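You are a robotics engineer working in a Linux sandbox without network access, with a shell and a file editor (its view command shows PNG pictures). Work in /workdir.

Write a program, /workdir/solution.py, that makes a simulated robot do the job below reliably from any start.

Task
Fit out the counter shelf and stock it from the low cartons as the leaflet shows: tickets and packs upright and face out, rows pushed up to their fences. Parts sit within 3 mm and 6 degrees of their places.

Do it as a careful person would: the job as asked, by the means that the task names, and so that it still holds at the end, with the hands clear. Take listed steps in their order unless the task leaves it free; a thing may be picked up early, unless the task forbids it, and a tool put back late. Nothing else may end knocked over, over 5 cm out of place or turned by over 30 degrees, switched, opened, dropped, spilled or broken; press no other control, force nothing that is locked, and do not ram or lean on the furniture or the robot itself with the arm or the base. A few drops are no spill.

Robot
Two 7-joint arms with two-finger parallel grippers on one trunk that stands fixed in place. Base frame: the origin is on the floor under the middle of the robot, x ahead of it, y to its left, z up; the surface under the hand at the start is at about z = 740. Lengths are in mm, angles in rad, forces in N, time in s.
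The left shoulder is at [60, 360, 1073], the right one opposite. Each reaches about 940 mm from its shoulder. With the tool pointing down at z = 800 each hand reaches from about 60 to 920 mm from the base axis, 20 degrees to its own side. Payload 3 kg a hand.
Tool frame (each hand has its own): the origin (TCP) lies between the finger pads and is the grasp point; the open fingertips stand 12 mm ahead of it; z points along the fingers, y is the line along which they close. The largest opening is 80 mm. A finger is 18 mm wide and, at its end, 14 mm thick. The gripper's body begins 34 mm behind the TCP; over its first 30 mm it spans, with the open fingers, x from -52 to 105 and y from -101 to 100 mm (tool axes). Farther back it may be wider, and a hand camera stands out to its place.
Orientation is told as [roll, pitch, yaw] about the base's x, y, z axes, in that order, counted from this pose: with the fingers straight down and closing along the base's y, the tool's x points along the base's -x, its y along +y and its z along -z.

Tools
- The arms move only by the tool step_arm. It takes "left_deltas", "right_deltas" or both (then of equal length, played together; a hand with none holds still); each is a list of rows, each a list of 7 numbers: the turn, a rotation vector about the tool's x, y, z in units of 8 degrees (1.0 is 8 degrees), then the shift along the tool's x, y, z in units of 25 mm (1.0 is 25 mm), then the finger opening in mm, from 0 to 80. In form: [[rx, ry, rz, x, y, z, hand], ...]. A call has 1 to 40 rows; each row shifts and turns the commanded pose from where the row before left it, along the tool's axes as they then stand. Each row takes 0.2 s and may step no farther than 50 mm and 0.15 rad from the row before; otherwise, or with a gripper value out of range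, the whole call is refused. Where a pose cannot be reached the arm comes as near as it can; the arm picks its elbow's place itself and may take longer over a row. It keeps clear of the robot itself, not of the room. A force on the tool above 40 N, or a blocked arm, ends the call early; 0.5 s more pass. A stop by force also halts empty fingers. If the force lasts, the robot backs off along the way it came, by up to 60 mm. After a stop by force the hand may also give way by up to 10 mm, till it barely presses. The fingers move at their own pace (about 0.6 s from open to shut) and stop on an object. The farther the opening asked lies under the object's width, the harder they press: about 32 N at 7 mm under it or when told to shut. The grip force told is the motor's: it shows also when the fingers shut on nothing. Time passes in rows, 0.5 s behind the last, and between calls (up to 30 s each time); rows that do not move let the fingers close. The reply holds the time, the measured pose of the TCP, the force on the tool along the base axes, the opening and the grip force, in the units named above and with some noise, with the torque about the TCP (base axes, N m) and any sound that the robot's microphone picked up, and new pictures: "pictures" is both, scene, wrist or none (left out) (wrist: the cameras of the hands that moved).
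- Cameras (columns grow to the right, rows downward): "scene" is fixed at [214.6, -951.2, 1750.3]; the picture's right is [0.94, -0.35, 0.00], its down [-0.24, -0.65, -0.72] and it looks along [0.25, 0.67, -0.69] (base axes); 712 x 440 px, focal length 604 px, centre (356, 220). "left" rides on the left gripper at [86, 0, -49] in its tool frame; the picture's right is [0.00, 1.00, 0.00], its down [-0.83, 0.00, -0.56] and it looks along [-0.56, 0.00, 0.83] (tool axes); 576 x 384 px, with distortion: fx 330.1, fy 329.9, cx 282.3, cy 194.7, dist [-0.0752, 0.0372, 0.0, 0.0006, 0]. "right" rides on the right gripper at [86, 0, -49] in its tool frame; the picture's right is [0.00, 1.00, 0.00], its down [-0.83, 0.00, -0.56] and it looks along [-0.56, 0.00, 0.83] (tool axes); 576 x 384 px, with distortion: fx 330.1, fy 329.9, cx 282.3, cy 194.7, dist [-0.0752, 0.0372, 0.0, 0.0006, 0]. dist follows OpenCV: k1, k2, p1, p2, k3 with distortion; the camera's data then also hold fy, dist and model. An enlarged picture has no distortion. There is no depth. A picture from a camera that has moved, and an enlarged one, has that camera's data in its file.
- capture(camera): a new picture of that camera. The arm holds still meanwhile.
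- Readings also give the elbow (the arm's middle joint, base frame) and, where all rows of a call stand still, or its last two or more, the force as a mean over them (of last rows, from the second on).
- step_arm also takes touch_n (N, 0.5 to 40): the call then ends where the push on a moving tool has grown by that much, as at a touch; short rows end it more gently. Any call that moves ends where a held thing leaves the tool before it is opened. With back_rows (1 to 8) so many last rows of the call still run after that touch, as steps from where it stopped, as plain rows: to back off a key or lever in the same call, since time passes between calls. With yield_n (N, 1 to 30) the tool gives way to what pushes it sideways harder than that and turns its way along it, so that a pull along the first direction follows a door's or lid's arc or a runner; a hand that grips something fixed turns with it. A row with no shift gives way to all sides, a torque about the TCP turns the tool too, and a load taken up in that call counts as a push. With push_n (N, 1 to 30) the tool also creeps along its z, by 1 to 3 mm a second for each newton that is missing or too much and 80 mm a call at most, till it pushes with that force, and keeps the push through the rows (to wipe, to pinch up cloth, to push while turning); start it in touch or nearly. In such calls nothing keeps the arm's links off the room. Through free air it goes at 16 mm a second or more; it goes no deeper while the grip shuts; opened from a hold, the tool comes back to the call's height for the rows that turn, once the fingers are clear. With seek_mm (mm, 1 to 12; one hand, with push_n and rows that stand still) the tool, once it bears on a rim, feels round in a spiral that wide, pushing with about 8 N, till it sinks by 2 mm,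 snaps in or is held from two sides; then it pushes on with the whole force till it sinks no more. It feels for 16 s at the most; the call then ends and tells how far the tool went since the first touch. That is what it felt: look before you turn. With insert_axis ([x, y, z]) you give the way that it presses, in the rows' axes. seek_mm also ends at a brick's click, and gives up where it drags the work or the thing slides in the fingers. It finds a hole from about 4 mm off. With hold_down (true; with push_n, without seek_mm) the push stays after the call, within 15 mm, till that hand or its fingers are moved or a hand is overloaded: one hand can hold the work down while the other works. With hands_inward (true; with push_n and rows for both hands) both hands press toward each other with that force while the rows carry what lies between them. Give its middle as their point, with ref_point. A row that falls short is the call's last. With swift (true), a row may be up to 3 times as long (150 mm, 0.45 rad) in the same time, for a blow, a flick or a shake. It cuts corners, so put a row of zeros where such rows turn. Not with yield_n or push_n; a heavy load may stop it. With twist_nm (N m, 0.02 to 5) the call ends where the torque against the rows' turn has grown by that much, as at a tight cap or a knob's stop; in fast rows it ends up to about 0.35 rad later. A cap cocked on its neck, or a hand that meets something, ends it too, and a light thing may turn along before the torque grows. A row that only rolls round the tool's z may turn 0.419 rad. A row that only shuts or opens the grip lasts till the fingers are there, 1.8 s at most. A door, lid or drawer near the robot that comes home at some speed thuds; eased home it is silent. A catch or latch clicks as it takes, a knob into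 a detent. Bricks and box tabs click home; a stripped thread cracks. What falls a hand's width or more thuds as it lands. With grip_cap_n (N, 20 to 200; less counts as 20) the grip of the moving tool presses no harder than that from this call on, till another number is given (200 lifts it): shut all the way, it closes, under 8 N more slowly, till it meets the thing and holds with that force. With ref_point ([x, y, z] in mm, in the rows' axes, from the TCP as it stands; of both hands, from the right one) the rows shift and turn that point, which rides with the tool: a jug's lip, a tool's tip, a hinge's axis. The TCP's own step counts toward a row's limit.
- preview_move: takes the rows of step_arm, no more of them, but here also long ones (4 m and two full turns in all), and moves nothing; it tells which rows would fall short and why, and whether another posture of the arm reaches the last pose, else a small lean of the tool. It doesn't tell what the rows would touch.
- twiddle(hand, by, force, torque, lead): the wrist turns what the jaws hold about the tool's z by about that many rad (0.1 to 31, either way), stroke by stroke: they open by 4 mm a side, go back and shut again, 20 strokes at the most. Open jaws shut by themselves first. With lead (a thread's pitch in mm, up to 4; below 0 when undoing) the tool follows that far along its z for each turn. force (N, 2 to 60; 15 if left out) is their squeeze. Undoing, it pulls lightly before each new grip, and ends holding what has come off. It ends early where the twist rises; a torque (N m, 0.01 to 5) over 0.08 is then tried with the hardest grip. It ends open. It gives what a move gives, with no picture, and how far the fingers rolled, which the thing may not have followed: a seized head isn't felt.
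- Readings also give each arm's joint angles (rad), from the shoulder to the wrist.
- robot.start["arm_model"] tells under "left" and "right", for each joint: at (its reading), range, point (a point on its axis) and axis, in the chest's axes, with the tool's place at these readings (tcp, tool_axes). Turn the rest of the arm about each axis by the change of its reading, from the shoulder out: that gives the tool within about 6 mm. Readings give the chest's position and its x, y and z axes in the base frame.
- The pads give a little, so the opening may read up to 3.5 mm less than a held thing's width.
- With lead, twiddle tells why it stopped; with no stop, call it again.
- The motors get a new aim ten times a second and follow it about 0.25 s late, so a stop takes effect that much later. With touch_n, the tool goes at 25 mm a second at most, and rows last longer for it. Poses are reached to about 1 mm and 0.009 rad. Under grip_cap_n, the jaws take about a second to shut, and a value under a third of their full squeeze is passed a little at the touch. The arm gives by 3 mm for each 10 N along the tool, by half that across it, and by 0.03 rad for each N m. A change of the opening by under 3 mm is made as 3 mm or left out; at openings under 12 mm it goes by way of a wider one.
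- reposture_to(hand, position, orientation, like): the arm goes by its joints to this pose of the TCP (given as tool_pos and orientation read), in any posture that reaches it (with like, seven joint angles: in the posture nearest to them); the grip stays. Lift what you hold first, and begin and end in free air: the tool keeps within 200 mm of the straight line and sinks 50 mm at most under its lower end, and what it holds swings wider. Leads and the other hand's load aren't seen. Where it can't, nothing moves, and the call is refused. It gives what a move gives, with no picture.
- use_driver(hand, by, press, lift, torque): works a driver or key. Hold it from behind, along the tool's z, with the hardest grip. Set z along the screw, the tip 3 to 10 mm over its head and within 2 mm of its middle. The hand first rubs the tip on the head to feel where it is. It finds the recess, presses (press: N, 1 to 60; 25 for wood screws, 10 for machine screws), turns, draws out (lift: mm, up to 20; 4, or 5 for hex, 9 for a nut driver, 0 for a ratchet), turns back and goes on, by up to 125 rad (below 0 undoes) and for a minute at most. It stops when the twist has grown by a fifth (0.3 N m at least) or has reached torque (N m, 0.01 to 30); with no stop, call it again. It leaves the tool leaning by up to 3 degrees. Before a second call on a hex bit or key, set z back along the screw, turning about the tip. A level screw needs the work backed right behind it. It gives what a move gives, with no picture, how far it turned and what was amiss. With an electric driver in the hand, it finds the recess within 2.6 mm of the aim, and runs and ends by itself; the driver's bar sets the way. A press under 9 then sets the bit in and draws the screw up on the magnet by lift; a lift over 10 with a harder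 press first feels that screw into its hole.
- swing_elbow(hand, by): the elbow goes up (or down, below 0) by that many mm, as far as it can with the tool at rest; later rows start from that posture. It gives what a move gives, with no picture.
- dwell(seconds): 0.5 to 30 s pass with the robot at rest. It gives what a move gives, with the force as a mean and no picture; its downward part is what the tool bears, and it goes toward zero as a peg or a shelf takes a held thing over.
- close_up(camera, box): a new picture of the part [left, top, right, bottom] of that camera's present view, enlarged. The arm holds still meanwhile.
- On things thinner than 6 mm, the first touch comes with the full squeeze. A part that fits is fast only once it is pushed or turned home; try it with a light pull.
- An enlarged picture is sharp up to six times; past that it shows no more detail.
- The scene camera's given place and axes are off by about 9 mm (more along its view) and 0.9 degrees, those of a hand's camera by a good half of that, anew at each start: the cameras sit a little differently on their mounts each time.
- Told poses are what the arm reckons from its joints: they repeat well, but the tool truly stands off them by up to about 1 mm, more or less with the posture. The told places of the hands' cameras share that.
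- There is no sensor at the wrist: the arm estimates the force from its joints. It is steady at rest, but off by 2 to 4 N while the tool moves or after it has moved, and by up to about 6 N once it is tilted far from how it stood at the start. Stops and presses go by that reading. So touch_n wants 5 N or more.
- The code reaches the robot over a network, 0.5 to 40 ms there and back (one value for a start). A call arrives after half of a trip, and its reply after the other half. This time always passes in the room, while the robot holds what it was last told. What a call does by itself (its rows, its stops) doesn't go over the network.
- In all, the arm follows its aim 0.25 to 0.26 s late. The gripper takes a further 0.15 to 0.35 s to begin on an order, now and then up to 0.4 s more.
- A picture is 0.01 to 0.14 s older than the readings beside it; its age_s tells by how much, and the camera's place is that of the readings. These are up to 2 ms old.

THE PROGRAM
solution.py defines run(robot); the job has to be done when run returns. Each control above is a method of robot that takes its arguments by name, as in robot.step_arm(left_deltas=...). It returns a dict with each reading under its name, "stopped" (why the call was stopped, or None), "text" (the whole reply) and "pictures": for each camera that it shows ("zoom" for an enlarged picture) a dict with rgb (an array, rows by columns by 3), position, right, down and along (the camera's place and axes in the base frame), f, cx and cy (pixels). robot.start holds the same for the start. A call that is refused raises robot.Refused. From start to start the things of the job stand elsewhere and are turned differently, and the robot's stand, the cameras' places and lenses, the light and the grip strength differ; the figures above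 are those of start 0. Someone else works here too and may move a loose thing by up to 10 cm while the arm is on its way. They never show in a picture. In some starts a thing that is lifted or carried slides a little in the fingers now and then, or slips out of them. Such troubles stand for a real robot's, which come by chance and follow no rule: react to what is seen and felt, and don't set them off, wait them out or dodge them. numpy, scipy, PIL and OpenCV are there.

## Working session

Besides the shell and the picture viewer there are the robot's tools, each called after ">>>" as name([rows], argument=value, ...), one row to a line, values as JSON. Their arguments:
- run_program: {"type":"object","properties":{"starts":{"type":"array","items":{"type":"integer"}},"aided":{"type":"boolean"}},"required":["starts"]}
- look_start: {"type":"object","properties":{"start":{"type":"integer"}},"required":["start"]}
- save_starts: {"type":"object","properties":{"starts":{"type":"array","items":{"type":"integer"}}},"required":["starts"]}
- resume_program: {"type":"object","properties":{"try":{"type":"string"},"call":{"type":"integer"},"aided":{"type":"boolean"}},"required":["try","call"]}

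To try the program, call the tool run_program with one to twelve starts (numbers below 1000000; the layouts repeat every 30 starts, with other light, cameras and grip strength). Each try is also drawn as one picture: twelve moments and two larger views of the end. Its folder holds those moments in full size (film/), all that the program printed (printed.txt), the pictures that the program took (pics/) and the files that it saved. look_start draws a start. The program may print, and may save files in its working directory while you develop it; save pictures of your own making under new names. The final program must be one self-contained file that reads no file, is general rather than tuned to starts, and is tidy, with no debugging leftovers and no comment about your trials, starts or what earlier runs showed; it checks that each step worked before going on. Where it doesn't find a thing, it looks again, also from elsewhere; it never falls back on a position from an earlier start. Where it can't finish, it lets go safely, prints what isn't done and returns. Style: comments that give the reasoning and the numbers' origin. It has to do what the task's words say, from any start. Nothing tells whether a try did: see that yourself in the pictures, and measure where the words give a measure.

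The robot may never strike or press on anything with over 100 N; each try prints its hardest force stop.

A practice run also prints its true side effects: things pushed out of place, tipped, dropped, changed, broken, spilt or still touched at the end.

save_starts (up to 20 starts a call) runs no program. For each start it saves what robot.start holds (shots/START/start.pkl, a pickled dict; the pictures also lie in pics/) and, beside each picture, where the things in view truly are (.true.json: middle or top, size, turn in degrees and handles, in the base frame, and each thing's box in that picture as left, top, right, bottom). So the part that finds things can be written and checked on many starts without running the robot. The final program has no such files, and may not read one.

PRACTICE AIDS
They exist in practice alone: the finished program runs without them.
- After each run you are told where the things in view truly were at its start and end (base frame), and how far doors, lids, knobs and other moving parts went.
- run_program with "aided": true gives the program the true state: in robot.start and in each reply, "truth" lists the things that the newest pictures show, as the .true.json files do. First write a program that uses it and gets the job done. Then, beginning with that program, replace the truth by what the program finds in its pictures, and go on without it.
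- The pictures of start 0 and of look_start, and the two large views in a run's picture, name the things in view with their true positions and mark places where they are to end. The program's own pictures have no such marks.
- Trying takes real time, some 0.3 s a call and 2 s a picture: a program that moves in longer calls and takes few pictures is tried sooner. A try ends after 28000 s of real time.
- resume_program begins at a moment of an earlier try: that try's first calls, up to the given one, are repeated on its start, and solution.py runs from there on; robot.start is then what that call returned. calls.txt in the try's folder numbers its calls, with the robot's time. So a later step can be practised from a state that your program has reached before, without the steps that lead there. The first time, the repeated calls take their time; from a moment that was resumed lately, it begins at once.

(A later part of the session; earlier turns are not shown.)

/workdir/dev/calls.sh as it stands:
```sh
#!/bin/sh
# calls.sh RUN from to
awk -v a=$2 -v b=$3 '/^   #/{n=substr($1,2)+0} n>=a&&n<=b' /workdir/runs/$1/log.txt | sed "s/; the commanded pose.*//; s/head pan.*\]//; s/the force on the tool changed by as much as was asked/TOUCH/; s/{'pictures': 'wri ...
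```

View /workdir/view/a.jpg

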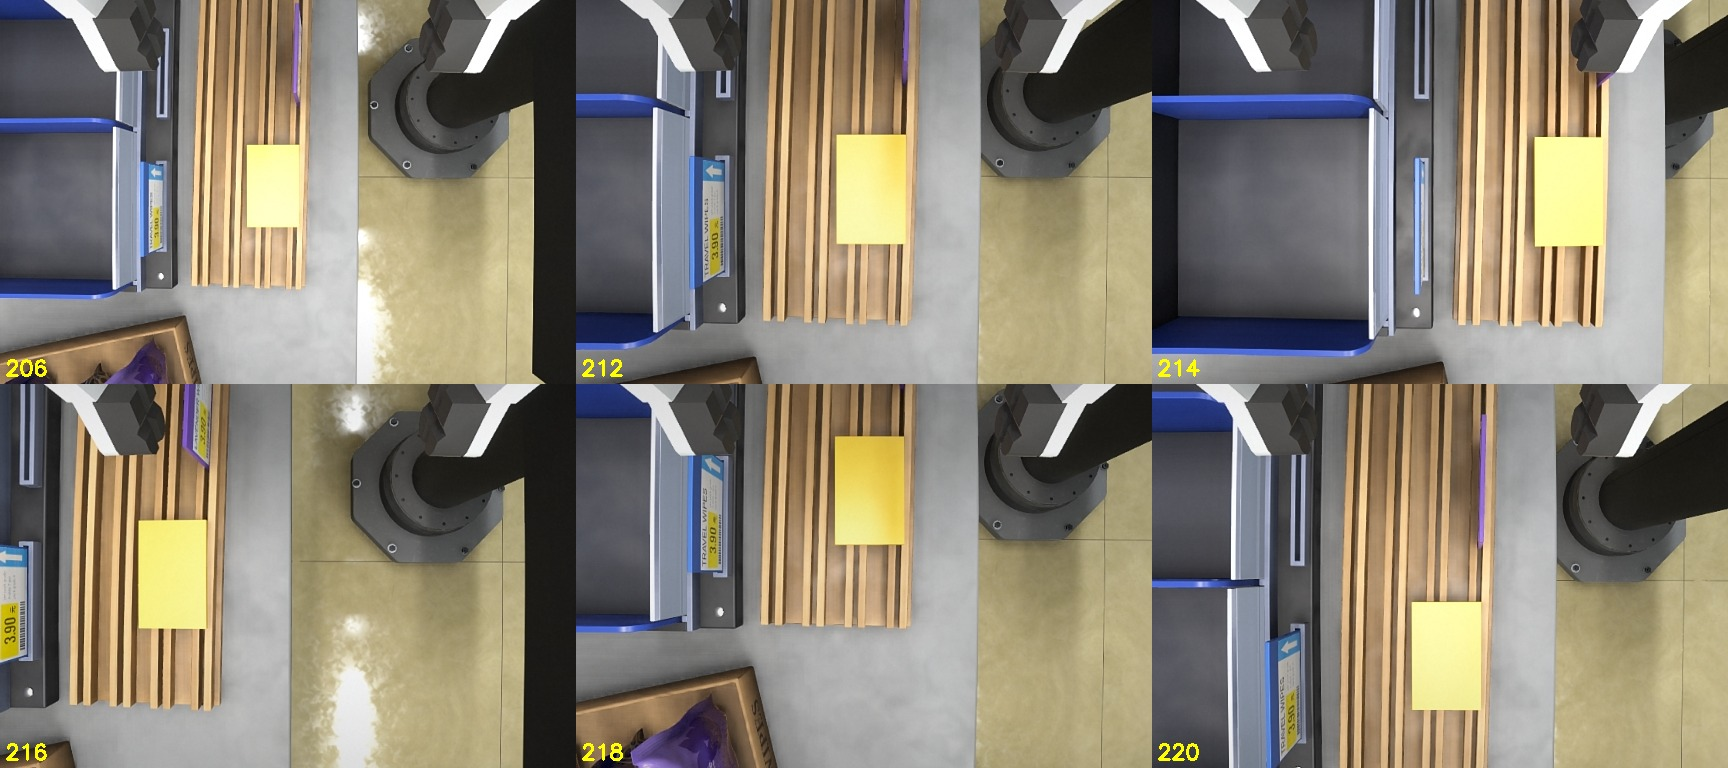

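>>> run_program(starts=[20,30,40,4,46,41,36,37,38,39], aided=true)

```text
start 20: the program ran to its end; ended at 1161 s after 555 calls; force stops 0; side effects: none; picture: runs/021_start20/film.png
truly, at the start (base frame, mm): lane divider middle [360.0, 32.0, 774.0], turned -90.0 degrees; lane divider middle [362.0, -168.0, 774.0], turned -90.0 degrees; lane divider middle [391.0, 32.0, 774.0], turned -90.0 degrees; lane divider middle [393.0, -168.0, 774.0], turned -90.0 degrees; long front fence middle [329.0, 81.0, 767.0], turned -90.0 degrees; blue price ticket middle [300.0, -193.0, 771.0], turned -90.0 degrees; short front fence middle [330.0, -68.0, 767.0], turned -90.0 degrees; yellow price ticket middle [298.0, 57.0, 771.0], turned -90.0 degrees; long front fence middle [331.0, -217.0, 767.0], turned -90.0 degrees; purple price ticket middle [299.0, -68.0, 771.0], turned -90.0 degrees; lavender wipes pack middle [341.0, 309.0, 787.0], turned -89.0 degrees; pocket wipes pack middle [404.0, 308.0, 777.0], turned -92.0 degrees; travel wipes pack middle [467.0, 308.0, 776.0], turned -89.0 degrees; lavender wipes pack middle [530.0, 307.0, 787.0], turned 89.0 degrees; pocket wipes pack middle [593.0, 306.0, 777.0], turned -88.0 degrees; travel wipes pack middle [345.0, -397.0, 776.0], turned -87.0 degrees
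truly, at the end (base frame, mm): lane divider middle [543.0, 6.0, 784.0], turned 0.0 degrees; lane divider middle [542.0, -106.0, 784.0], turned 180.0 degrees; lane divider middle [542.0, 154.0, 784.0], turned 0.0 degrees; lane divider middle [542.0, -254.0, 784.0], turned -180.0 degrees; long front fence middle [464.0, 80.0, 777.0], turned -90.0 degrees; blue price ticket middle [440.0, 80.0, 781.0], turned -90.0 degrees; short front fence middle [465.0, -50.0, 777.0], turned -90.0 degrees; yellow price ticket middle [440.0, -50.0, 782.0], turned -90.0 degrees; long front fence middle [464.0, -180.0, 777.0], turned -90.0 degrees; purple price ticket middle [440.0, -180.0, 781.0], turned -90.0 degrees; lavender wipes pack middle [514.0, -179.0, 811.0], turned -90.0 degrees; pocket wipes pack middle [484.0, -51.0, 801.0], turned -90.0 degrees; travel wipes pack middle [558.0, 79.0, 800.0], turned -90.0 degrees; lavender wipes pack middle [484.0, -180.0, 811.0], turned -90.0 degrees; pocket wipes pack middle [519.0, -51.0, 801.0], turned -90.0 degrees; travel wipes pack middle [520.0, 80.0, 800.0], turned -90.0 degrees
290 purple ticket [-27.3, -130.0] it leans in its slot
334 purple ticket [-27.3, -130.0] it leans in its slot
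421 pocket pack [17.0, 0.0] something is in the way where it is to stand

start 30: the program ran to its end; ended at 983 s after 450 calls; force stops 0; side effects: none; picture: runs/021_start30/film.png
truly, at the start (base frame, mm): lane divider middle [515.0, 76.0, 774.0], turned -90.0 degrees; lane divider middle [513.0, -124.0, 774.0], turned -90.0 degrees; lane divider middle [546.0, 76.0, 774.0], turned -90.0 degrees; lane divider middle [544.0, -124.0, 774.0], turned -90.0 degrees; long front fence middle [484.0, 125.0, 767.0], turned -90.0 degrees; blue price ticket middle [451.0, -149.0, 771.0], turned -90.0 degrees; short front fence middle [483.0, -24.0, 767.0], turned -90.0 degrees; yellow price ticket middle [453.0, 101.0, 771.0], turned -90.0 degrees; long front fence middle [482.0, -173.0, 767.0], turned -90.0 degrees; purple price ticket middle [452.0, -24.0, 771.0], turned -90.0 degrees; lavender wipes pack middle [527.0, 381.0, 787.0], turned -98.0 degrees; pocket wipes pack middle [589.0, 370.0, 777.0], turned -102.0 degrees; travel wipes pack middle [651.0, 359.0, 776.0], turned -99.0 degrees; lavender wipes pack middle [713.0, 349.0, 787.0], turned 79.0 degrees; pocket wipes pack middle [775.0, 338.0, 777.0], turned -98.0 degrees; travel wipes pack middle [486.0, -354.0, 776.0], turned -90.0 degrees
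truly, at the end (base frame, mm): lane divider middle [692.0, 56.0, 784.0], turned 0.0 degrees; lane divider middle [693.0, -204.0, 784.0], turned 180.0 degrees; lane divider middle [692.0, 204.0, 784.0], turned 0.0 degrees; lane divider middle [692.0, -56.0, 784.0], turned -180.0 degrees; long front fence middle [614.0, 130.0, 777.0], turned -90.0 degrees; blue price ticket middle [590.0, 131.0, 781.0], turned -90.0 degrees; short front fence middle [614.0, 0.0, 777.0], turned -90.0 degrees; yellow price ticket middle [589.0, 1.0, 782.0], turned -90.0 degrees; long front fence middle [614.0, -130.0, 777.0], turned -90.0 degrees; purple price ticket middle [590.0, -130.0, 781.0], turned -90.0 degrees; lavender wipes pack middle [663.0, -130.0, 811.0], turned -90.0 degrees; pocket wipes pack middle [668.0, 0.0, 801.0], turned -90.0 degrees; travel wipes pack middle [707.0, 130.0, 800.0], turned -90.0 degrees; lavender wipes pack middle [633.0, -130.0, 811.0], turned -90.0 degrees; pocket wipes pack middle [703.0, 2.0, 801.0], turned -90.0 degrees; travel wipes pack middle [670.0, 130.0, 800.0], turned -90.0 degrees
273 travel pack [54.0, 130.0] the fingers did not get round it

start 40: the program ran to its end; ended at 312 s after 150 calls; force stops 0; side effects: none; picture: runs/021_start40/film.png
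truly, at the start (base frame, mm): lane divider middle [345.0, 155.0, 774.0], turned -90.0 degrees; lane divider middle [344.0, -45.0, 774.0], turned -90.0 degrees; lane divider middle [376.0, 155.0, 774.0], turned -90.0 degrees; lane divider middle [375.0, -45.0, 774.0], turned -90.0 degrees; long front fence middle [315.0, 204.0, 767.0], turned -90.0 degrees; blue price ticket middle [282.0, -70.0, 771.0], turned -90.0 degrees; short front fence middle [314.0, 55.0, 767.0], turned -90.0 degrees; yellow price ticket middle [284.0, 180.0, 771.0], turned -90.0 degrees; long front fence middle [313.0, -94.0, 767.0], turned -90.0 degrees; purple price ticket middle [283.0, 55.0, 771.0], turned -90.0 degrees; lavender wipes pack middle [327.0, 393.0, 787.0], turned -76.0 degrees; pocket wipes pack middle [388.0, 406.0, 777.0], turned -80.0 degrees; travel wipes pack middle [450.0, 420.0, 776.0], turned -77.0 degrees; lavender wipes pack middle [512.0, 433.0, 787.0], turned 101.0 degrees; pocket wipes pack middle [573.0, 446.0, 777.0], turned -76.0 degrees; travel wipes pack middle [332.0, -290.0, 776.0], turned -92.0 degrees
truly, at the end (base frame, mm): lane divider middle [542.0, 254.0, 784.0], turned 0.0 degrees; lane divider middle [542.0, -6.0, 784.0], turned -180.0 degrees; lane divider middle [542.0, 107.0, 784.0], turned 0.0 degrees; lane divider middle [542.0, -154.0, 784.0], turned -180.0 degrees; long front fence middle [465.0, 181.0, 777.0], turned -90.0 degrees; blue price ticket middle [282.0, -70.0, 771.0], turned -90.0 degrees; short front fence middle [314.0, 55.0, 767.0], turned -90.0 degrees; yellow price ticket middle [282.0, 180.0, 771.0], turned -90.0 degrees; long front fence middle [313.0, -94.0, 767.0], turned -90.0 degrees; purple price ticket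 middle [283.0, 55.0, 771.0], turned -90.0 degrees; lavender wipes pack middle [327.0, 393.0, 787.0], turned -76.0 degrees; pocket wipes pack middle [388.0, 406.0, 777.0], turned -80.0 degrees; travel wipes pack middle [450.0, 420.0, 776.0], turned -77.0 degrees; lavender wipes pack middle [512.0, 433.0, 787.0], turned 101.0 degrees; travel wipes pack middle [332.0, -290.0, 776.0], turned -92.0 degrees; lavender wipes pack middle [395.0, -294.0, 787.0], turned -95.0 degrees
138 long fence [-2.1, 130.0] the right arm does not reach [487. 177. 863.]
143 long fence [-2.1, 130.0] the right arm does not reach [487. 177. 863.]
148 long fence [-2.1, 130.0] the right arm does not reach [487. 177. 863.]

start 4: the program crashed; ended at 707 s after 371 calls; force stops 0; side effects: none; picture: runs/021_start4/film.png
truly, at the start (base frame, mm): lane divider middle [363.0, 100.0, 774.0], turned -90.0 degrees; lane divider middle [363.0, -100.0, 774.0], turned -90.0 degrees; lane divider middle [394.0, 100.0, 774.0], turned -90.0 degrees; lane divider middle [394.0, -100.0, 774.0], turned -90.0 degrees; long front fence middle [332.0, 149.0, 767.0], turned -90.0 degrees; blue price ticket middle [301.0, -125.0, 771.0], turned -90.0 degrees; short front fence middle [332.0, 0.0, 767.0], turned -90.0 degrees; yellow price ticket middle [301.0, 125.0, 771.0], turned -90.0 degrees; long front fence middle [332.0, -149.0, 767.0], turned -90.0 degrees; purple price ticket middle [301.0, 0.0, 771.0], turned -90.0 degrees; lavender wipes pack middle [386.0, 331.0, 787.0], turned -76.0 degrees; pocket wipes pack middle [448.0, 344.0, 777.0], turned -79.0 degrees; travel wipes pack middle [509.0, 358.0, 776.0], turned -76.0 degrees; lavender wipes pack middle [571.0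, 372.0, 787.0], turned 102.0 degrees; pocket wipes pack middle [632.0, 386.0, 777.0], turned -75.0 degrees; travel wipes pack middle [354.0, -328.0, 776.0], turned -91.0 degrees
truly, at the end (base frame, mm): lane divider middle [542.0, 56.0, 784.0], turned 0.0 degrees; lane divider middle [543.0, -56.0, 784.0], turned -180.0 degrees; lane divider middle [543.0, 204.0, 784.0], turned 0.0 degrees; lane divider middle [542.0, -204.0, 784.0], turned 180.0 degrees; long front fence middle [465.0, 131.0, 777.0], turned -90.0 degrees; blue price ticket middle [439.0, 129.0, 782.0], turned -90.0 degrees; short front fence middle [466.0, 0.0, 778.0], turned -90.0 degrees; yellow price ticket middle [440.0, 1.0, 781.0], turned -90.0 degrees; long front fence middle [466.0, -130.0, 777.0], turned -90.0 degrees; purple price ticket middle [440.0, -130.0, 781.0], turned -90.0 degrees; lavender wipes pack middle [386.0, 331.0, 787.0], turned -76.0 degrees; pocket wipes pack middle [448.0, 344.0, 777.0], turned -79.0 degrees; travel wipes pack middle [509.0, 358.0, 776.0], turned -76.0 degrees; lavender wipes pack middle [571.0, 372.0, 787.0], turned 102.0 degrees; pocket wipes pack middle [632.0, 386.0, 777.0], turned -75.0 degrees; travel wipes pack middle [375.0, -327.0, 762.0], turned -92.0 degrees
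243 blue ticket [-27.3, 130.0] it leans in its slot
365 travel pack [54.0, 130.0] it slipped out of the fingers
Traceback (most recent call last):
  File "solution.py", line 1038, in run
    step(kind, *where)
    ~~~~^^^^^^^^^^^^^^
  File "solution.py", line 1006, in stock
    stand(arm, arm.shelf @ spot.shifted([0 if row else 0.5, 0, 0]))
    ~~~~~^^^^^^^^^^^^^^^^^^^^^^^^^^^^^^^^^^^^^^^^^^^^^^^^^^^^^^^^^^
  File "solution.py", line 777, in stand
    carry(arm, behind.shifted([3, 0, 0]))
    ~~~~~^^^^^^^^^^^^^^^^^^^^^^^^^^^^^^^^
  File "solution.py", line 752, in carry
    arm.move(up, pace=CARRY_PACE)
    ~~~~~~~~^^^^^^^^^^^^^^^^^^^^^
  File "solution.py", line 241, in move
    if self.feel(*poses, pace=pace):
       ~~~~~~~~~^^^^^^^^^^^^^^^^^^^
  File "solution.py", line 237, in feel
    return bool(self.step(rows, **options))
                ~~~~~~~~~^^^^^^^^^^^^^^^^^
  File "solution.py", line 204, in step
    self.check_load()
    ~~~~~~~~~~~~~~~^^
  File "solution.py", line 213, in check_load
    raise Astray("it slipped out of the fingers", (self.pose @ load.grip.inverse()).origin)
<run_path>.Astray: it slipped out of the fingers

During handling of the above exception, another exception occurred:

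Traceback (most recent call last):
  File "solution.py", line 1125, in run
    def run(robot): _run(Spy(robot))
                    ~~~~^^^^^^^^^^^^
  File "solution.py", line 1057, in run
    Job(robot).run()
    ~~~~~~~~~~~~~~^^
  File "solution.py", line 1044, in run
    if not collect(self, arm, kind, trouble.near) or 'slipped' not in str(trouble):
           ~~~~~~~^^^^^^^^^^^^^^^^^^^^^^^^^^^^^^^
  File "solution.py", line 1116, in collect
    _pk.dump(dict(kind=kind.name,near=near,n0=n0,n1=arm.robot.n,known={k.name:[(f.origin,f.axes) for f in v] for k,v in job.known.items()},placed=[(k.name,p.origin,p.axes) for k,p in job.placed]),open(f'state{n0}.pk','wb'))
                                                                                                                                                    ^^^^^^
AttributeError: 'float' object has no attribute 'name'

start 46: the program crashed; ended at 1141 s after 536 calls; force stops 0; side effects: none; picture: runs/021_start46/film.png
truly, at the start (base frame, mm): lane divider middle [344.0, 145.0, 774.0], turned -86.0 degrees; lane divider middle [357.0, -55.0, 774.0], turned -86.0 degrees; lane divider middle [375.0, 147.0, 774.0], turned -86.0 degrees; lane divider middle [388.0, -52.0, 774.0], turned -86.0 degrees; long front fence middle [309.0, 192.0, 767.0], turned -86.0 degrees; blue price ticket middle [297.0, -84.0, 771.0], turned -86.0 degrees; short front fence middle [320.0, 43.0, 767.0], turned -86.0 degrees; yellow price ticket middle [280.0, 166.0, 771.0], turned -86.0 degrees; long front fence middle [330.0, -106.0, 767.0], turned -86.0 degrees; purple price ticket middle [289.0, 41.0, 771.0], turned -86.0 degrees; lavender wipes pack middle [341.0, 452.0, 787.0], turned -104.0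 degrees; pocket wipes pack middle [402.0, 435.0, 777.0], turned -108.0 degrees; travel wipes pack middle [463.0, 418.0, 776.0], turned -105.0 degrees; lavender wipes pack middle [523.0, 401.0, 787.0], turned 73.0 degrees; pocket wipes pack middle [584.0, 384.0, 777.0], turned -104.0 degrees; travel wipes pack middle [303.0, -282.0, 776.0], turned -89.0 degrees
truly, at the end (base frame, mm): lane divider middle [543.0, 106.0, 784.0], turned 0.0 degrees; lane divider middle [542.0, -154.0, 784.0], turned 180.0 degrees; lane divider middle [542.0, 254.0, 784.0], turned 0.0 degrees; lane divider middle [542.0, -6.0, 784.0], turned 180.0 degrees; long front fence middle [464.0, 179.0, 777.0], turned -90.0 degrees; blue price ticket middle [439.0, 180.0, 782.0], turned -90.0 degrees; short front fence middle [464.0, 50.0, 777.0], turned -90.0 degrees; yellow price ticket middle [440.0, 50.0, 781.0], turned -90.0 degrees; long front fence middle [464.0, -80.0, 777.0], turned -90.0 degrees; purple price ticket middle [440.0, -79.0, 782.0], turned -90.0 degrees; lavender wipes pack middle [514.0, -80.0, 811.0], turned -90.0 degrees; pocket wipes pack middle [517.0, 51.0, 801.0], turned -90.0 degrees; travel wipes pack middle [557.0, 179.0, 800.0], turned -90.0 degrees; lavender wipes pack middle [484.0, -80.0, 811.0], turned -90.0 degrees; pocket wipes pack middle [552.0, 50.0, 801.0], turned -90.0 degrees; travel wipes pack middle [521.0, 179.0, 800.0], turned -90.0 degrees
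302 purple ticket [-27.3, -130.0] it leans in its slot
530 lavender pack [105.0, -130.0] it does not stand in its row
Traceback (most recent call last):
  File "solution.py", line 1038, in run
    step(kind, *where)
    ~~~~^^^^^^^^^^^^^^
  File "solution.py", line 1010, in stock
    off = self.check_row(self.active, kind, [self.placed[key][1] for key in row])[-1]
          ~~~~~~~~~~~~~~^^^^^^^^^^^^^^^^^^^^^^^^^^^^^^^^^^^^^^^^^^^^^^^^^^^^^^^^^
  File "solution.py", line 962, in check_row
    raise Astray("it does not stand in its row", place.origin)
<run_path>.Astray: it does not stand in its row

During handling of the above exception, another exception occurred:

Traceback (most recent call last):
  File "solution.py", line 1125, in run
    def run(robot): _run(Spy(robot))
                    ~~~~^^^^^^^^^^^^
  File "solution.py", line 1057, in run
    Job(robot).run()
    ~~~~~~~~~~~~~~^^
  File "solution.py", line 1044, in run
    if not collect(self, arm, kind, trouble.near) or 'slipped' not in str(trouble):
           ~~~~~~~^^^^^^^^^^^^^^^^^^^^^^^^^^^^^^^
  File "solution.py", line 1116, in collect
    _pk.dump(dict(kind=kind.name,near=near,n0=n0,n1=arm.robot.n,known={k.name:[(f.origin,f.axes) for f in v] for k,v in job.known.items()},placed=[(k.name,p.origin,p.axes) for k,p in job.placed]),open(f'state{n0}.pk','wb'))
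                                                                                                                                                    ^^^^^^
AttributeError: 'float' object has no attribute 'name'

start 41: the program ran to its end; ended at 1030 s after 480 calls; force stops 1, the hardest at 57 N; side effects: none; picture: runs/021_start41/film.png
truly, at the start (base frame, mm): lane divider middle [517.0, 238.0, 774.0], turned -93.0 degrees; lane divider middle [507.0, 38.0, 774.0], turned -93.0 degrees; lane divider middle [548.0, 236.0, 774.0], turned -93.0 degrees; lane divider middle [538.0, 36.0, 774.0], turned -93.0 degrees; long front fence middle [488.0, 288.0, 767.0], turned -93.0 degrees; blue price ticket middle [443.0, 16.0, 771.0], turned -93.0 degrees; short front fence middle [481.0, 139.0, 767.0], turned -93.0 degrees; yellow price ticket middle [456.0, 266.0, 771.0], turned -93.0 degrees; long front fence middle [473.0, -10.0, 767.0], turned -93.0 degrees; purple price ticket middle [450.0, 141.0, 771.0], turned -93.0 degrees; lavender wipes pack middle [593.0, 481.0, 787.0], turned -76.0 degrees; pocket wipes pack middle [654.0, 495.0, 777.0], turned -79.0 degrees; travel wipes pack middle [716.0, 508.0, 776.0], turned -76.0 degrees; lavender wipes pack middle [777.0, 522.0, 787.0], turned 102.0 degrees; pocket wipes pack middle [838.0, 536.0, 777.0], turned -75.0 degrees; travel wipes pack middle [533.0, -187.0, 776.0], turned -92.0 degrees
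truly, at the end (base frame, mm): lane divider middle [692.0, 354.0, 784.0], turned 0.0 degrees; lane divider middle [693.0, 94.0, 784.0], turned 0.0 degrees; lane divider middle [693.0, 206.0, 784.0], turned 0.0 degrees; lane divider middle [692.0, -54.0, 784.0], turned -180.0 degrees; long front fence middle [614.0, 281.0, 777.0], turned -90.0 degrees; blue price ticket middle [590.0, 281.0, 781.0], turned -90.0 degrees; short front fence middle [614.0, 150.0, 777.0], turned -90.0 degrees; yellow price ticket middle [590.0, 150.0, 781.0], turned -90.0 degrees; long front fence middle [614.0, 20.0, 777.0], turned -90.0 degrees; purple price ticket middle [590.0, 21.0, 781.0], turned -90.0 degrees; lavender wipes pack middle [693.0, 20.0, 811.0], turned -90.0 degrees; pocket wipes pack middle [668.0, 150.0, 801.0], turned -90.0 degrees; travel wipes pack middle [708.0, 278.0, 800.0], turned -90.0 degrees; lavender wipes pack middle [723.0, 19.0, 811.0], turned -90.0 degrees; pocket wipes pack middle [703.0, 150.0, 801.0], turned -90.0 degrees; travel wipes pack middle [635.0, 279.0, 800.0], turned -90.0 degrees
468 lavender pack [105.0, -130.0] the left arm was stopped: stopped in row 4 (left hand): the force on the tool passed its limit at 57 N (the readings are from after the stop); the commanded pose is now the measured one

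start 36: the program ran to its end; ended at 283 s after 141 calls; force stops 0; side effects: none; picture: runs/021_start36/film.png
truly, at the start (base frame, mm): lane divider middle [363.0, 164.0, 774.0], turned -91.0 degrees; lane divider middle [359.0, -36.0, 774.0], turned -91.0 degrees; lane divider middle [394.0, 163.0, 774.0], turned -91.0 degrees; lane divider middle [390.0, -37.0, 774.0], turned -91.0 degrees; long front fence middle [333.0, 213.0, 767.0], turned -91.0 degrees; blue price ticket middle [296.0, -60.0, 771.0], turned -91.0 degrees; short front fence middle [330.0, 64.0, 767.0], turned -91.0 degrees; yellow price ticket middle [301.0, 190.0, 771.0], turned -91.0 degrees; long front fence middle [327.0, -85.0, 767.0], turned -91.0 degrees; purple price ticket middle [299.0, 65.0, 771.0], turned -91.0 degrees; lavender wipes pack middle [423.0, 395.0, 787.0], turned -88.0 degrees; pocket wipes pack middle [486.0, 396.0, 777.0], turned -91.0 degrees; travel wipes pack middle [549.0, 397.0, 776.0], turned -88.0 degrees; lavender wipes pack middle [612.0, 398.0, 787.0], turned 90.0 degrees; pocket wipes pack middle [675.0, 399.0, 777.0], turned -87.0 degrees; travel wipes pack middle [323.0, -279.0, 776.0], turned -93.0 degrees
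truly, at the end (base frame, mm): lane divider middle [543.0, 254.0, 784.0], turned 0.0 degrees; lane divider middle [541.0, -6.0, 784.0], turned -180.0 degrees; lane divider middle [542.0, 106.0, 784.0], turned 0.0 degrees; lane divider middle [541.0, -154.0, 784.0], turned -180.0 degrees; long front fence middle [465.0, 180.0, 777.0], turned -90.0 degrees; blue price ticket middle [297.0, -60.0, 771.0], turned -91.0 degrees; short front fence middle [330.0, 64.0, 767.0], turned -91.0 degrees; yellow price ticket middle [300.0, 190.0, 771.0], turned -91.0 degrees; long front fence middle [327.0, -85.0, 767.0], turned -91.0 degrees; purple price ticket middle [299.0, 65.0, 771.0], turned -91.0 degrees; lavender wipes pack middle [423.0, 395.0, 787.0], turned -88.0 degrees; pocket wipes pack middle [486.0, 396.0, 777.0], turned -91.0 degrees; travel wipes pack middle [549.0, 397.0, 776.0], turned -88.0 degrees; lavender wipes pack middle [612.0, 398.0, 787.0], turned 90.0 degrees; travel wipes pack middle [323.0, -279.0, 776.0], turned -93.0 degrees; lavender wipes pack middle [386.0, -283.0, 787.0], turned -96.0 degrees
129 long fence [-2.1, 130.0] the right arm does not reach [482. 181. 860.]
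134 long fence [-2.1, 130.0] the right arm does not reach [482. 181. 860.]
139 long fence [-2.1, 130.0] the right arm does not reach [482. 181. 860.]

start 37: the program ran to its end; ended at 954 s after 459 calls; force stops 0; side effects: none; picture: runs/021_start37/film.png
truly, at the start (base frame, mm): lane divider middle [413.0, 200.0, 774.0], turned -90.0 degrees; lane divider middle [413.0, 0.0, 774.0], turned -90.0 degrees; lane divider middle [444.0, 200.0, 774.0], turned -90.0 degrees; lane divider middle [444.0, 0.0, 774.0], turned -90.0 degrees; long front fence middle [382.0, 249.0, 767.0], turned -90.0 degrees; blue price ticket middle [351.0, -25.0, 771.0], turned -90.0 degrees; short front fence middle [382.0, 100.0, 767.0], turned -90.0 degrees; yellow price ticket middle [351.0, 225.0, 771.0], turned -90.0 degrees; long front fence middle [382.0, -49.0, 767.0], turned -90.0 degrees; purple price ticket middle [351.0, 100.0, 771.0], turned -90.0 degrees; lavender wipes pack middle [465.0, 504.0, 787.0], turned -104.0 degrees; pocket wipes pack middle [526.0, 487.0, 777.0], turned -108.0 degrees; travel wipes pack middle [586.0, 470.0, 776.0], turned -105.0 degrees; lavender wipes pack middle [647.0, 453.0, 787.0], turned 73.0 degrees; pocket wipes pack middle [708.0, 436.0, 777.0], turned -104.0 degrees; travel wipes pack middle [408.0, -237.0, 776.0], turned -86.0 degrees
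truly, at the end (base frame, mm): lane divider middle [593.0, 156.0, 784.0], turned 0.0 degrees; lane divider middle [593.0, 44.0, 784.0], turned 0.0 degrees; lane divider middle [592.0, 304.0, 784.0], turned 0.0 degrees; lane divider middle [592.0, -104.0, 784.0], turned -180.0 degrees; long front fence middle [514.0, 231.0, 777.0], turned -90.0 degrees; blue price ticket middle [490.0, 230.0, 781.0], turned -90.0 degrees; short front fence middle [514.0, 100.0, 777.0], turned -90.0 degrees; yellow price ticket middle [491.0, 101.0, 782.0], turned -90.0 degrees; long front fence middle [515.0, -30.0, 777.0], turned -90.0 degrees; purple price ticket middle [490.0, -30.0, 781.0], turned -90.0 degrees; lavender wipes pack middle [533.0, -29.0, 811.0], turned -90.0 degrees; pocket wipes pack middle [567.0, 101.0, 801.0], turned -90.0 degrees; travel wipes pack middle [607.0, 230.0, 800.0], turned -90.0 degrees; lavender wipes pack middle [563.0, -30.0, 811.0], turned -90.0 degrees; pocket wipes pack middle [603.0, 99.0, 801.0], turned -90.0 degrees; travel wipes pack middle [570.0, 229.0, 800.0], turned -90.0 degrees

start 38: the program ran to its end; ended at 913 s after 437 calls; force stops 0; side effects: none; picture: runs/021_start38/film.png
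truly, at the start (base frame, mm): lane divider middle [412.0, 117.0, 774.0], turned -94.0 degrees; lane divider middle [400.0, -83.0, 774.0], turned -94.0 degrees; lane divider middle [443.0, 115.0, 774.0], turned -94.0 degrees; lane divider middle [431.0, -85.0, 774.0], turned -94.0 degrees; long front fence middle [384.0, 168.0, 767.0], turned -94.0 degrees; blue price ticket middle [336.0, -104.0, 771.0], turned -94.0 degrees; short front fence middle [375.0, 19.0, 767.0], turned -94.0 degrees; yellow price ticket middle [352.0, 146.0, 771.0], turned -94.0 degrees; long front fence middle [366.0, -130.0, 767.0], turned -94.0 degrees; purple price ticket middle [344.0, 21.0, 771.0], turned -94.0 degrees; lavender wipes pack middle [461.0, 412.0, 787.0], turned -89.0 degrees; pocket wipes pack middle [524.0, 412.0, 777.0], turned -92.0 degrees; travel wipes pack middle [587.0, 412.0, 776.0], turned -89.0 degrees; lavender wipes pack middle [650.0, 412.0, 787.0], turned 89.0 degrees; pocket wipes pack middle [713.0, 411.0, 777.0], turned -88.0 degrees; travel wipes pack middle [435.0, -306.0, 776.0], turned -89.0 degrees
truly, at the end (base frame, mm): lane divider middle [592.0, 254.0, 784.0], turned 0.0 degrees; lane divider middle [592.0, -6.0, 784.0], turned -180.0 degrees; lane divider middle [592.0, 106.0, 784.0], turned 0.0 degrees; lane divider middle [592.0, -154.0, 784.0], turned 180.0 degrees; long front fence middle [514.0, 180.0, 777.0], turned -90.0 degrees; blue price ticket middle [490.0, 180.0, 782.0], turned -90.0 degrees; short front fence middle [514.0, 50.0, 777.0], turned -90.0 degrees; yellow price ticket middle [490.0, 50.0, 782.0], turned -90.0 degrees; long front fence middle [514.0, -80.0, 777.0], turned -90.0 degrees; purple price ticket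 middle [491.0, -79.0, 782.0], turned -90.0 degrees; lavender wipes pack middle [533.0, -80.0, 811.0], turned -90.0 degrees; pocket wipes pack middle [567.0, 50.0, 801.0], turned -90.0 degrees; travel wipes pack middle [608.0, 180.0, 800.0], turned -90.0 degrees; lavender wipes pack middle [563.0, -79.0, 811.0], turned -90.0 degrees; pocket wipes pack middle [603.0, 49.0, 801.0], turned -90.0 degrees; travel wipes pack middle [570.0, 180.0, 800.0], turned -90.0 degrees

start 39: the program ran to its end; ended at 1089 s after 511 calls; force stops 0; side effects: none; picture: runs/021_start39/film.png
truly, at the start (base frame, mm): lane divider middle [463.0, 157.0, 774.0], turned -90.0 degrees; lane divider middle [462.0, -43.0, 774.0], turned -90.0 degrees; lane divider middle [494.0, 156.0, 774.0], turned -90.0 degrees; lane divider middle [493.0, -44.0, 774.0], turned -90.0 degrees; long front fence middle [432.0, 206.0, 767.0], turned -90.0 degrees; short front fence middle [432.0, 57.0, 767.0], turned -90.0 degrees; yellow price ticket middle [401.0, 182.0, 771.0], turned -90.0 degrees; long front fence middle [431.0, -92.0, 767.0], turned -90.0 degrees; purple price ticket middle [401.0, 57.0, 771.0], turned -90.0 degrees; lavender wipes pack middle [442.0, 386.0, 787.0], turned -87.0 degrees; pocket wipes pack middle [505.0, 388.0, 777.0], turned -90.0 degrees; travel wipes pack middle [568.0, 390.0, 776.0], turned -87.0 degrees; lavender wipes pack middle [631.0, 392.0, 787.0], turned 91.0 degrees; pocket wipes pack middle [694.0, 394.0, 777.0], turned -86.0 degrees; travel wipes pack middle [468.0, -303.0, 776.0], turned -82.0 degrees; lavender wipes pack middle [531.0, -296.0, 787.0], turned -86.0 degrees
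truly, at the end (base frame, mm): lane divider middle [642.0, 106.0, 784.0], turned 0.0 degrees; lane divider middle [643.0, -6.0, 784.0], turned -180.0 degrees; lane divider middle [642.0, 254.0, 784.0], turned 0.0 degrees; lane divider middle [643.0, -154.0, 784.0], turned -180.0 degrees; long front fence middle [564.0, 180.0, 777.0], turned -90.0 degrees; blue price ticket middle [540.0, 180.0, 781.0], turned -90.0 degrees; short front fence middle [564.0, 51.0, 777.0], turned -90.0 degrees; yellow price ticket middle [540.0, 50.0, 781.0], turned -90.0 degrees; long front fence middle [564.0, -79.0, 777.0], turned -90.0 degrees; purple price ticket middle [539.0, -80.0, 782.0], turned -90.0 degrees; lavender wipes pack middle [613.0, -79.0, 811.0], turned -90.0 degrees; pocket wipes pack middle [617.0, 51.0, 801.0], turned -90.0 degrees; travel wipes pack middle [658.0, 179.0, 800.0], turned -90.0 degrees; lavender wipes pack middle [583.0, -78.0, 811.0], turned -90.0 degrees; pocket wipes pack middle [652.0, 51.0, 801.0], turned -90.0 degrees; travel wipes pack middle [584.0, 180.0, 800.0], turned -90.0 degrees
111 divider [75.0, -204.0] it was not found
137 divider [75.0, -204.0] it was not found
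```

```bash
cd /workdir; dev/calls.sh 021_start40 132 138 280; echo; dev/calls.sh 021_start41 460 480 250; echo; dev/calls.sh 021_start30 271 273; echo; dev/calls.sh 021_start20 419 421; echo; dev/calls.sh 021_start46 529 530
```

```text
#132 t284.2 r n10 [465.5,168.9,795.3] [-0.006,-0.004,1.571] F[0.9,-0.2,-0.7] w3.0/0 g26.2 {'touch_n': 5.5} stopped in row 4 (right hand): TOUCH
touch [ 0.15  0.34 11.15]
#133 t286.9 r n3 [465.4,168.5,784.9] [0.0,0.004,1.569] F[0.5,0.8,1.6] w3.0/0 g26.2 {'push_n': 8,'seek_mm': 3} the right tool went since the first touch: [-0.3,-0.5,-10.4] stopped in row 3 (right hand): it sank and bears again,or is held from two sides
SEEK [ 0.05 -0.06  0.75] stopped in row 3 (right hand): it sank and bears again,or is held from two sides
#134 t288.0 r n2 [465.4,168.5,784.9] [0.0,0.004,1.569] F[0.4,0.5,0.8] w12.0/12 g0.0  
#135 t289.9 r n7 [465.3,168.3,826.4] [0.0,0.004,1.569] F[2.1,1.2,-0.9] w12.0/12 g0.1  
#136 t294.4 r n19 [503.2,183.3,864.6] [0.007,0.602,0.005] F[-1.0,0.7,-0.7] w79.5/80 g0.1  
#137 t295.1 r n1 [503.6,182.6,864.1] [0.007,0.6,0.007] F[0.2,0.9,0.3] w79.5/80 g0.0 PIC 
placed 137 0.48 [0.34 0.64 0.  ] err [ 0.8  -0.13 -0.48] yaw 0.0 tilt 0
#138 t296.3 r n23 [500.7,181.2,864.0] [-0.003,0.595,0.267] F[1.0,0.1,-0.9] w79.5/80 g0.1  right hand out of reach,approached as far as the arm can: row 3 (row 3: the arm is stretched; short by 1.0 mm and 0.14 rad)
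TROUBLE the right arm does not reach [487. 177. 863.]

#460 t971.9 l n10 [738.5,18.9,850.7] [0.004,0.0,-1.574] F[-0.3,0.4,-0.4] w29.6/0 g19.3 {'touch_n': 5.5} stopped in row 9 (left hand): TOUCH
touch [ 0.41 -0.66  5.46]
#461 t973.3 l n2 [738.6,18.9,850.8] [0.004,0.0,-1.574] F[-0.1,0.4,0.1] w32.5/33 g0.0  
#462 t975.2 l n7 [738.6,19.2,892.2] [0.004,0.0,-1.574] F[0.4,0.5,-0.6] w32.8/33 g0.2  
#463 t979.4 l n18 [638.3,18.0,919.4] [-0.001,0.593,3.141] F[-1.2,0.8,0.3] w80.1/80 g0.1  
#464 t980.1 l n1 [638.3,18.0,919.3] [-0.002,0.594,-3.141] F[-1.0,0.9,0.2] w80.1/80 g0.0 PIC 
row 464 0.41 [ 2.9 -0.1  0. ] -0.9
row 464 0.45 [2.27 0.31 0.  ] -0.5
row 464 0.51 [1.74 0.74 0.  ] 0.1
row 464 0.44 [-1.95 -0.48  0.  ] 0.7
LANE [('lav',[77.7,-128.6,43.1],-90.0,0),('lav',[122.7,-129.5,43.1],-90.0,0)]
#465 t987.5 l n28 [763.4,21.3,883.9] [-0.003,0.138,0.004] F[-0.1,1.2,0.9] w54.1/54 g0.0  
#466 t988.2 l n3 [763.3,21.2,884.2] [-0.003,0.138,0.004] F[-0.1,1.1,1.1] w54.1/54 g0.1 {'touch_n': 8} left hand out of reach,approached as far as the arm can: row 1 (row 1: the arm is stretched; short by 43.0 mm and 0.0 rad)
#467 t990.9 l n22 [758.6,20.9,865.0] [0.0,0.138,0.004] F[0.9,0.7,0.0] w54.1/54 g0.1 {'touch_n': 8} stopped in row 11 (left hand): TOUCH
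pushed [11.67  1.04 43.84]
#468 t992.1 l n9 [759.1,21.1,864.6] [0.007,0.119,0.007] F[0.6,-0.8,1.7] w54.1/54 g0.0  stopped in row 4 (left hand): the force on the tool passed its limit at 57 N (the readings are from after the stop)
TROUBLE the left arm was stopped: stopped in row 4 (left hand): the force on the tool passed its limit at 57 N (the readings are from after the stop)
#469 t993.6 l n2 [759.2,21.0,864.3] [0.007,0.119,0.005] F[0.3,-0.2,0.9] w56.9/57 g0.1  
#470 t995.5 l n7 [759.4,21.2,906.4] [0.005,0.118,0.005] F[-0.7,0.6,-1.0] w56.9/57 g0.1  
===== lavender pack [105.0,-130.0]
#471 t1001.6 l n28 [637.5,17.9,918.6] [0.002,0.595,-3.138] F[-0.6,0.2,0.6] w80.1/80 g0.0  
#472 t1002.3 l n1 [637.5,18.0,918.5] [0.002,0.595,-3.136] F[-0.5,0.2,0.5] w80.1/80 g0.0 PIC 
row 472 0.44 [ 2.84 -0.18  0.  ] -0.9
row 472 0.49 [2.14 0.29 0.  ] -0.5
row 472 0.53 [1.43 0.68 0.  ] 0.2
row 472 0.42 [-2.33 -0.26  0.  ] 1.0
LANE [('lav',[77.7,-128.6,43.1],-90.0,0),('lav',[122.7,-129.5,43.1],-90.0,0)]
#473 t1010.0 l n28 [763.1,20.9,887.5] [0.002,0.136,-0.002] F[-1.1,0.2,-0.6] w54.1/54 g0.1  left hand out of reach,approached as far as the arm can: row 28 (row 28: the arm is stretched; short by 4.0 mm and 0.0 rad)
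#474 t1013.6 l n4 [748.9,19.9,820.4] [0.002,0.136,-0.002] F[0.5,0.1,1.2] w54.1/54 g0.1 {'touch_n': 8} 
#475 t1014.3 l n1 [748.1,20.0,822.5] [0.002,0.135,0.007] F[1.6,-0.3,-0.4] w54.1/54 g0.1 {'touch_n': 8} 
pushed [1.04 0.33 1.21]
#476 t1016.0 l n6 [753.0,19.3,878.7] [-0.002,0.143,-0.002] F[0.2,0.5,-1.2] w54.1/54 g0.1  
#477 t1022.1 l n28 [633.9,18.4,919.3] [-0.005,0.595,3.138] F[-0.9,0.8,0.2] w80.1/80 g0.0  
#478 t1022.9 l n1 [633.9,18.2,919.3] [-0.005,0.595,3.14] F[-1.3,0.6,0.3] w80.1/80 g0.1 PIC 
row 478 0.44 [2.37 0.02 0.  ] -0.6
row 478 0.46 [1.67 0.45 0.  ] -0.2
row 478 0.49 [0.39 0.83 0.  ] 0.1
row 478 0.5 [-0.97 -0.15  0.  ] 0.7
LANE [('lav',[76.7,-128.6,43.1],-90.0,0),('lav',[106.7,-129.5,43.1],-90.0,0)]
#479 t1028.7 l n24 [397.5,620.6,1048.7] [0.002,-0.006,-0.796] F[-2.1,-0.7,-0.3] w80.1/80 g0.1  
#480 reposture_to [-0.178,-0.382,-0.459,2.492,-0.194,1.0,-1.3]

#271 t539.3 r n1 [486.0,-310.9,883.3] [0.002,0.6,1.597] F[-0.8,-0.7,0.5] w80.0/80 g0.0 PIC 
see travel pack 271 0.6 [ 486.87 -353.64  808.  ] 0.5 err [0.87 0.36 0.  ] yaw 0.0 tilt 0
#272 t542.9 r n7 [486.8,-386.1,862.9] [-0.007,0.004,1.581] F[-0.5,0.8,-0.2] w45.0/45 g0.0  
#273 t546.2 r n2 [487.4,-386.3,807.6] [-0.003,-0.002,1.58] F[-1.4,-0.4,1.7] w45.0/45 g0.0 {'touch_n': 8} stopped in row 2 (right hand): TOUCH
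TROUBLE the fingers did not get round it

#419 t825.8 l n4 [403.1,308.5,907.5] [0.0,0.002,-1.607] F[0.3,0.0,-2.8] w33.7/0 g19.3  
#420 t829.9 l n18 [487.1,-51.3,908.4] [0.0,0.0,-1.58] F[-1.0,0.6,-1.0] w33.7/0 g19.2  
#421 t832.8 l n3 [486.6,-50.3,858.8] [0.0,0.0,-1.571] F[0.6,-0.5,-0.7] w33.7/0 g19.1 {'touch_n': 7} stopped in row 2 (left hand): TOUCH
touch [ 2.36  0.35 32.14]
TROUBLE something is in the way where it is to stand

#529 t1132.6 r n8 [519.6,-29.8,920.8] [-0.007,0.602,1.571] F[1.0,-0.3,0.0] w80.0/80 g0.1  
#530 t1133.4 r n1 [519.7,-30.0,920.7] [-0.005,0.601,1.571] F[1.0,-0.6,-0.1] w80.0/80 g0.1 PIC 
row 530 0.39 [ 2.83 -0.37  0.  ] -0.9
row 530 0.37 [ 2.17 -0.34  0.  ] -0.7
row 530 0.44 [ 1.31 -1.16  0.  ] 0.0
row 530 0.22 [9.14 0.41 0.  ] 179.3
TROUBLE it does not stand in its row
```

```bash
cd /workdir && grep -v '^   #' runs/021_start20/log.txt | sed -n '/== purple/,/== travel/p' | grep -v GAUGE | awk '/^placed/{n++; if(n%2==0) next} {print}' | cut -c1-130 | head -22; grep -h GAUGE runs/021_*/log.txt | awk '{k=$2; v[k]=v[k]" "$NF} END{for(k in v) print k, v[k]}'; grep -v '^   #' runs/021_start39/log.txt | sed -n '/divider \[75.0, -204/,/== long/p' | cut -c1-130 | head -40
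```

```text
===== purple ticket [-27.3, -130.0]
see purple ticket 234 0.8 [305.76 -66.61 797.  ] 0.2 err [1.76 1.39 0.5 ] yaw 0.0 tilt 4
HELD carried 242 purple ticket [-0.86 -1.37 -0.52] tilt 1
touch [0.29 0.28 6.28]
SEEK [ 0.29  1.28 -0.62] stopped in row 3 (right hand): it sank and bears again, or is held from two sides; the commanded pose is 
placed 249 0.58 [4.36 1.07 0.  ] err [2.99 0.91 0.94] yaw 0.0 tilt 6
placed 257 0.52 [3.88 0.59 0.  ] err [2.51 0.43 0.94] yaw 0.0 tilt 6
placed 265 0.6 [4.44 1.19 0.  ] err [3.07 1.03 0.94] yaw 0.0 tilt 6
placed 274 0.57 [4.3  1.13 0.  ] err [2.93 0.97 0.94] yaw 0.0 tilt 6
placed 283 0.58 [-5.61  1.23  0.  ] err [-2.97  1.06  0.94] yaw 0.0 tilt 6
TROUBLE it leans in its slot
===== purple ticket [-27.3, -130.0]
placed 294 0.61 [-4.8  1.1  0. ] err [-2.17  0.93  0.94] yaw 0.0 tilt 5
placed 303 0.61 [-2.83  0.89  0.  ] err [-1.2   0.72 -0.06] yaw 0.0 tilt 2
placed 311 0.62 [-2.67  0.76  0.  ] err [-1.04  0.59 -0.06] yaw 0.0 tilt 2
placed 319 0.6 [-2.74  0.94  0.  ] err [-1.11  0.78 -0.06] yaw 0.0 tilt 2
placed 327 0.6 [-2.81  0.79  0.  ] err [-1.18  0.62 -0.06] yaw 0.0 tilt 2
TROUBLE it leans in its slot
===== purple ticket [-27.3, -130.0]
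placed 338 0.64 [-1.24  0.99  0.  ] err [-0.61  1.82  0.94] yaw 0.0 tilt 0
===== travel pack [18.0, 130.0]
divider  2.3 1.7 2.5 -0.4 0.0 0.9 0.5 0.9 -0.8 0.3 2.6 2.7 -0.2 0.7 1.1 0.4 0.3 0.6 1.9 0.6 -0.5 -0.1 0.8 1.0 0.7 -0.0 1.7 0.9 -0.5 -0.7 0.3 1.9 2.0 0.3 0.8 0.8 2.9 0.9 -0.9 2.9 2.2 -0.5 -0.6
purple  -0.4 -2.0 -0.3 -0.3 -0.5 -0.3 -0.5 -0.3 -0.2 -0.7 -0.8 0.3 0.4 0.2 -0.0 -0.2 -1.6 -0.5 -1.1 -0.2 1.6 0.1 -0.5 -0.2 0.3 -0.7 -2.5 -2.3 0.3
yellow  -0.5 1.1 -0.5 -1.9 -0.3 -0.5 -1.3 -1.1 -1.5 -0.0 0.8 0.8 -1.3
short  0.3 0.3 0.6 0.1 0.6 -0.6 0.6 1.3
long  0.9 0.2 -0.6 -0.3 0.5 0.3 0.8 -0.0 0.5 0.2 0.4 -0.1 -0.5 -0.4 -1.0 -0.3 0.3 0.4 -0.2 0.1 1.3 1.2
blue  1.0 0.3 -1.4 -1.3 -0.3 0.3 -0.7 -1.3 -1.1 -1.3 -1.9 -1.2 -1.7 0.2 1.6 0.5 0.3 -0.2 -0.2
===== divider [75.0, -204.0]
see divider 87 0.33 [493.67 -44.73 802.  ] -0.1 err [ 0.67 -1.73  0.  ] yaw 0.0 tilt 0
see divider 95 0.31 [493.45 -44.84 802.  ] -0.2 err [ 0.45 -1.84  0.  ] yaw 0.0 tilt 0
see divider 97 0.3 [400.7  -37.56 802.  ] -0.2 None
see divider 105 0.29 [400.72 -37.35 802.  ] -0.1 None
see divider 109 0.32 [493.9  -44.73 802.  ] -0.1 err [ 0.9  -1.73  0.  ] yaw 0.0 tilt 0
see divider 111 0.29 [400.86 -37.59 802.  ] -0.2 None
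TROUBLE it was not found
===== divider [75.0, -204.0]
see divider 121 0.33 [493.67 -44.63 802.  ] -0.2 err [ 0.67 -1.63  0.  ] yaw 0.0 tilt 0
see divider 123 0.28 [400.54 -37.61 802.  ] -0.1 None
see divider 131 0.28 [400.52 -37.17 802.  ] -0.0 None
see divider 135 0.18 [ 400.7  -101.37  802.  ] -0.2 None
see divider 137 0.3 [493.33 -44.81 802.  ] -0.1 err [ 0.33 -1.81  0.  ] yaw 0.0 tilt 0
TROUBLE it was not found
===== divider [75.0, -204.0]
see divider 147 0.17 [ 400.85 -101.24  802.  ] -0.0 None
see divider 149 0.38 [493.71 -44.64 802.  ] -0.1 err [ 0.71 -1.64  0.  ] yaw 0.0 tilt 0
HELD carried 157 divider [-1.52 -0.32 -0.09] tilt 1
touch [-0.18  0.28  1.27]
placed 163 0.31 [ 0.05 -0.69  0.  ] err [-0.69 -1.22 -0.96] yaw -90.0 tilt 0
placed 165 0.33 [ 0.07 -0.75  0.  ] err [-0.75 -1.24 -0.96] yaw -90.0 tilt 0
GAUGE divider 0.1 -0.0
===== long fence [-2.1, 130.0]
```

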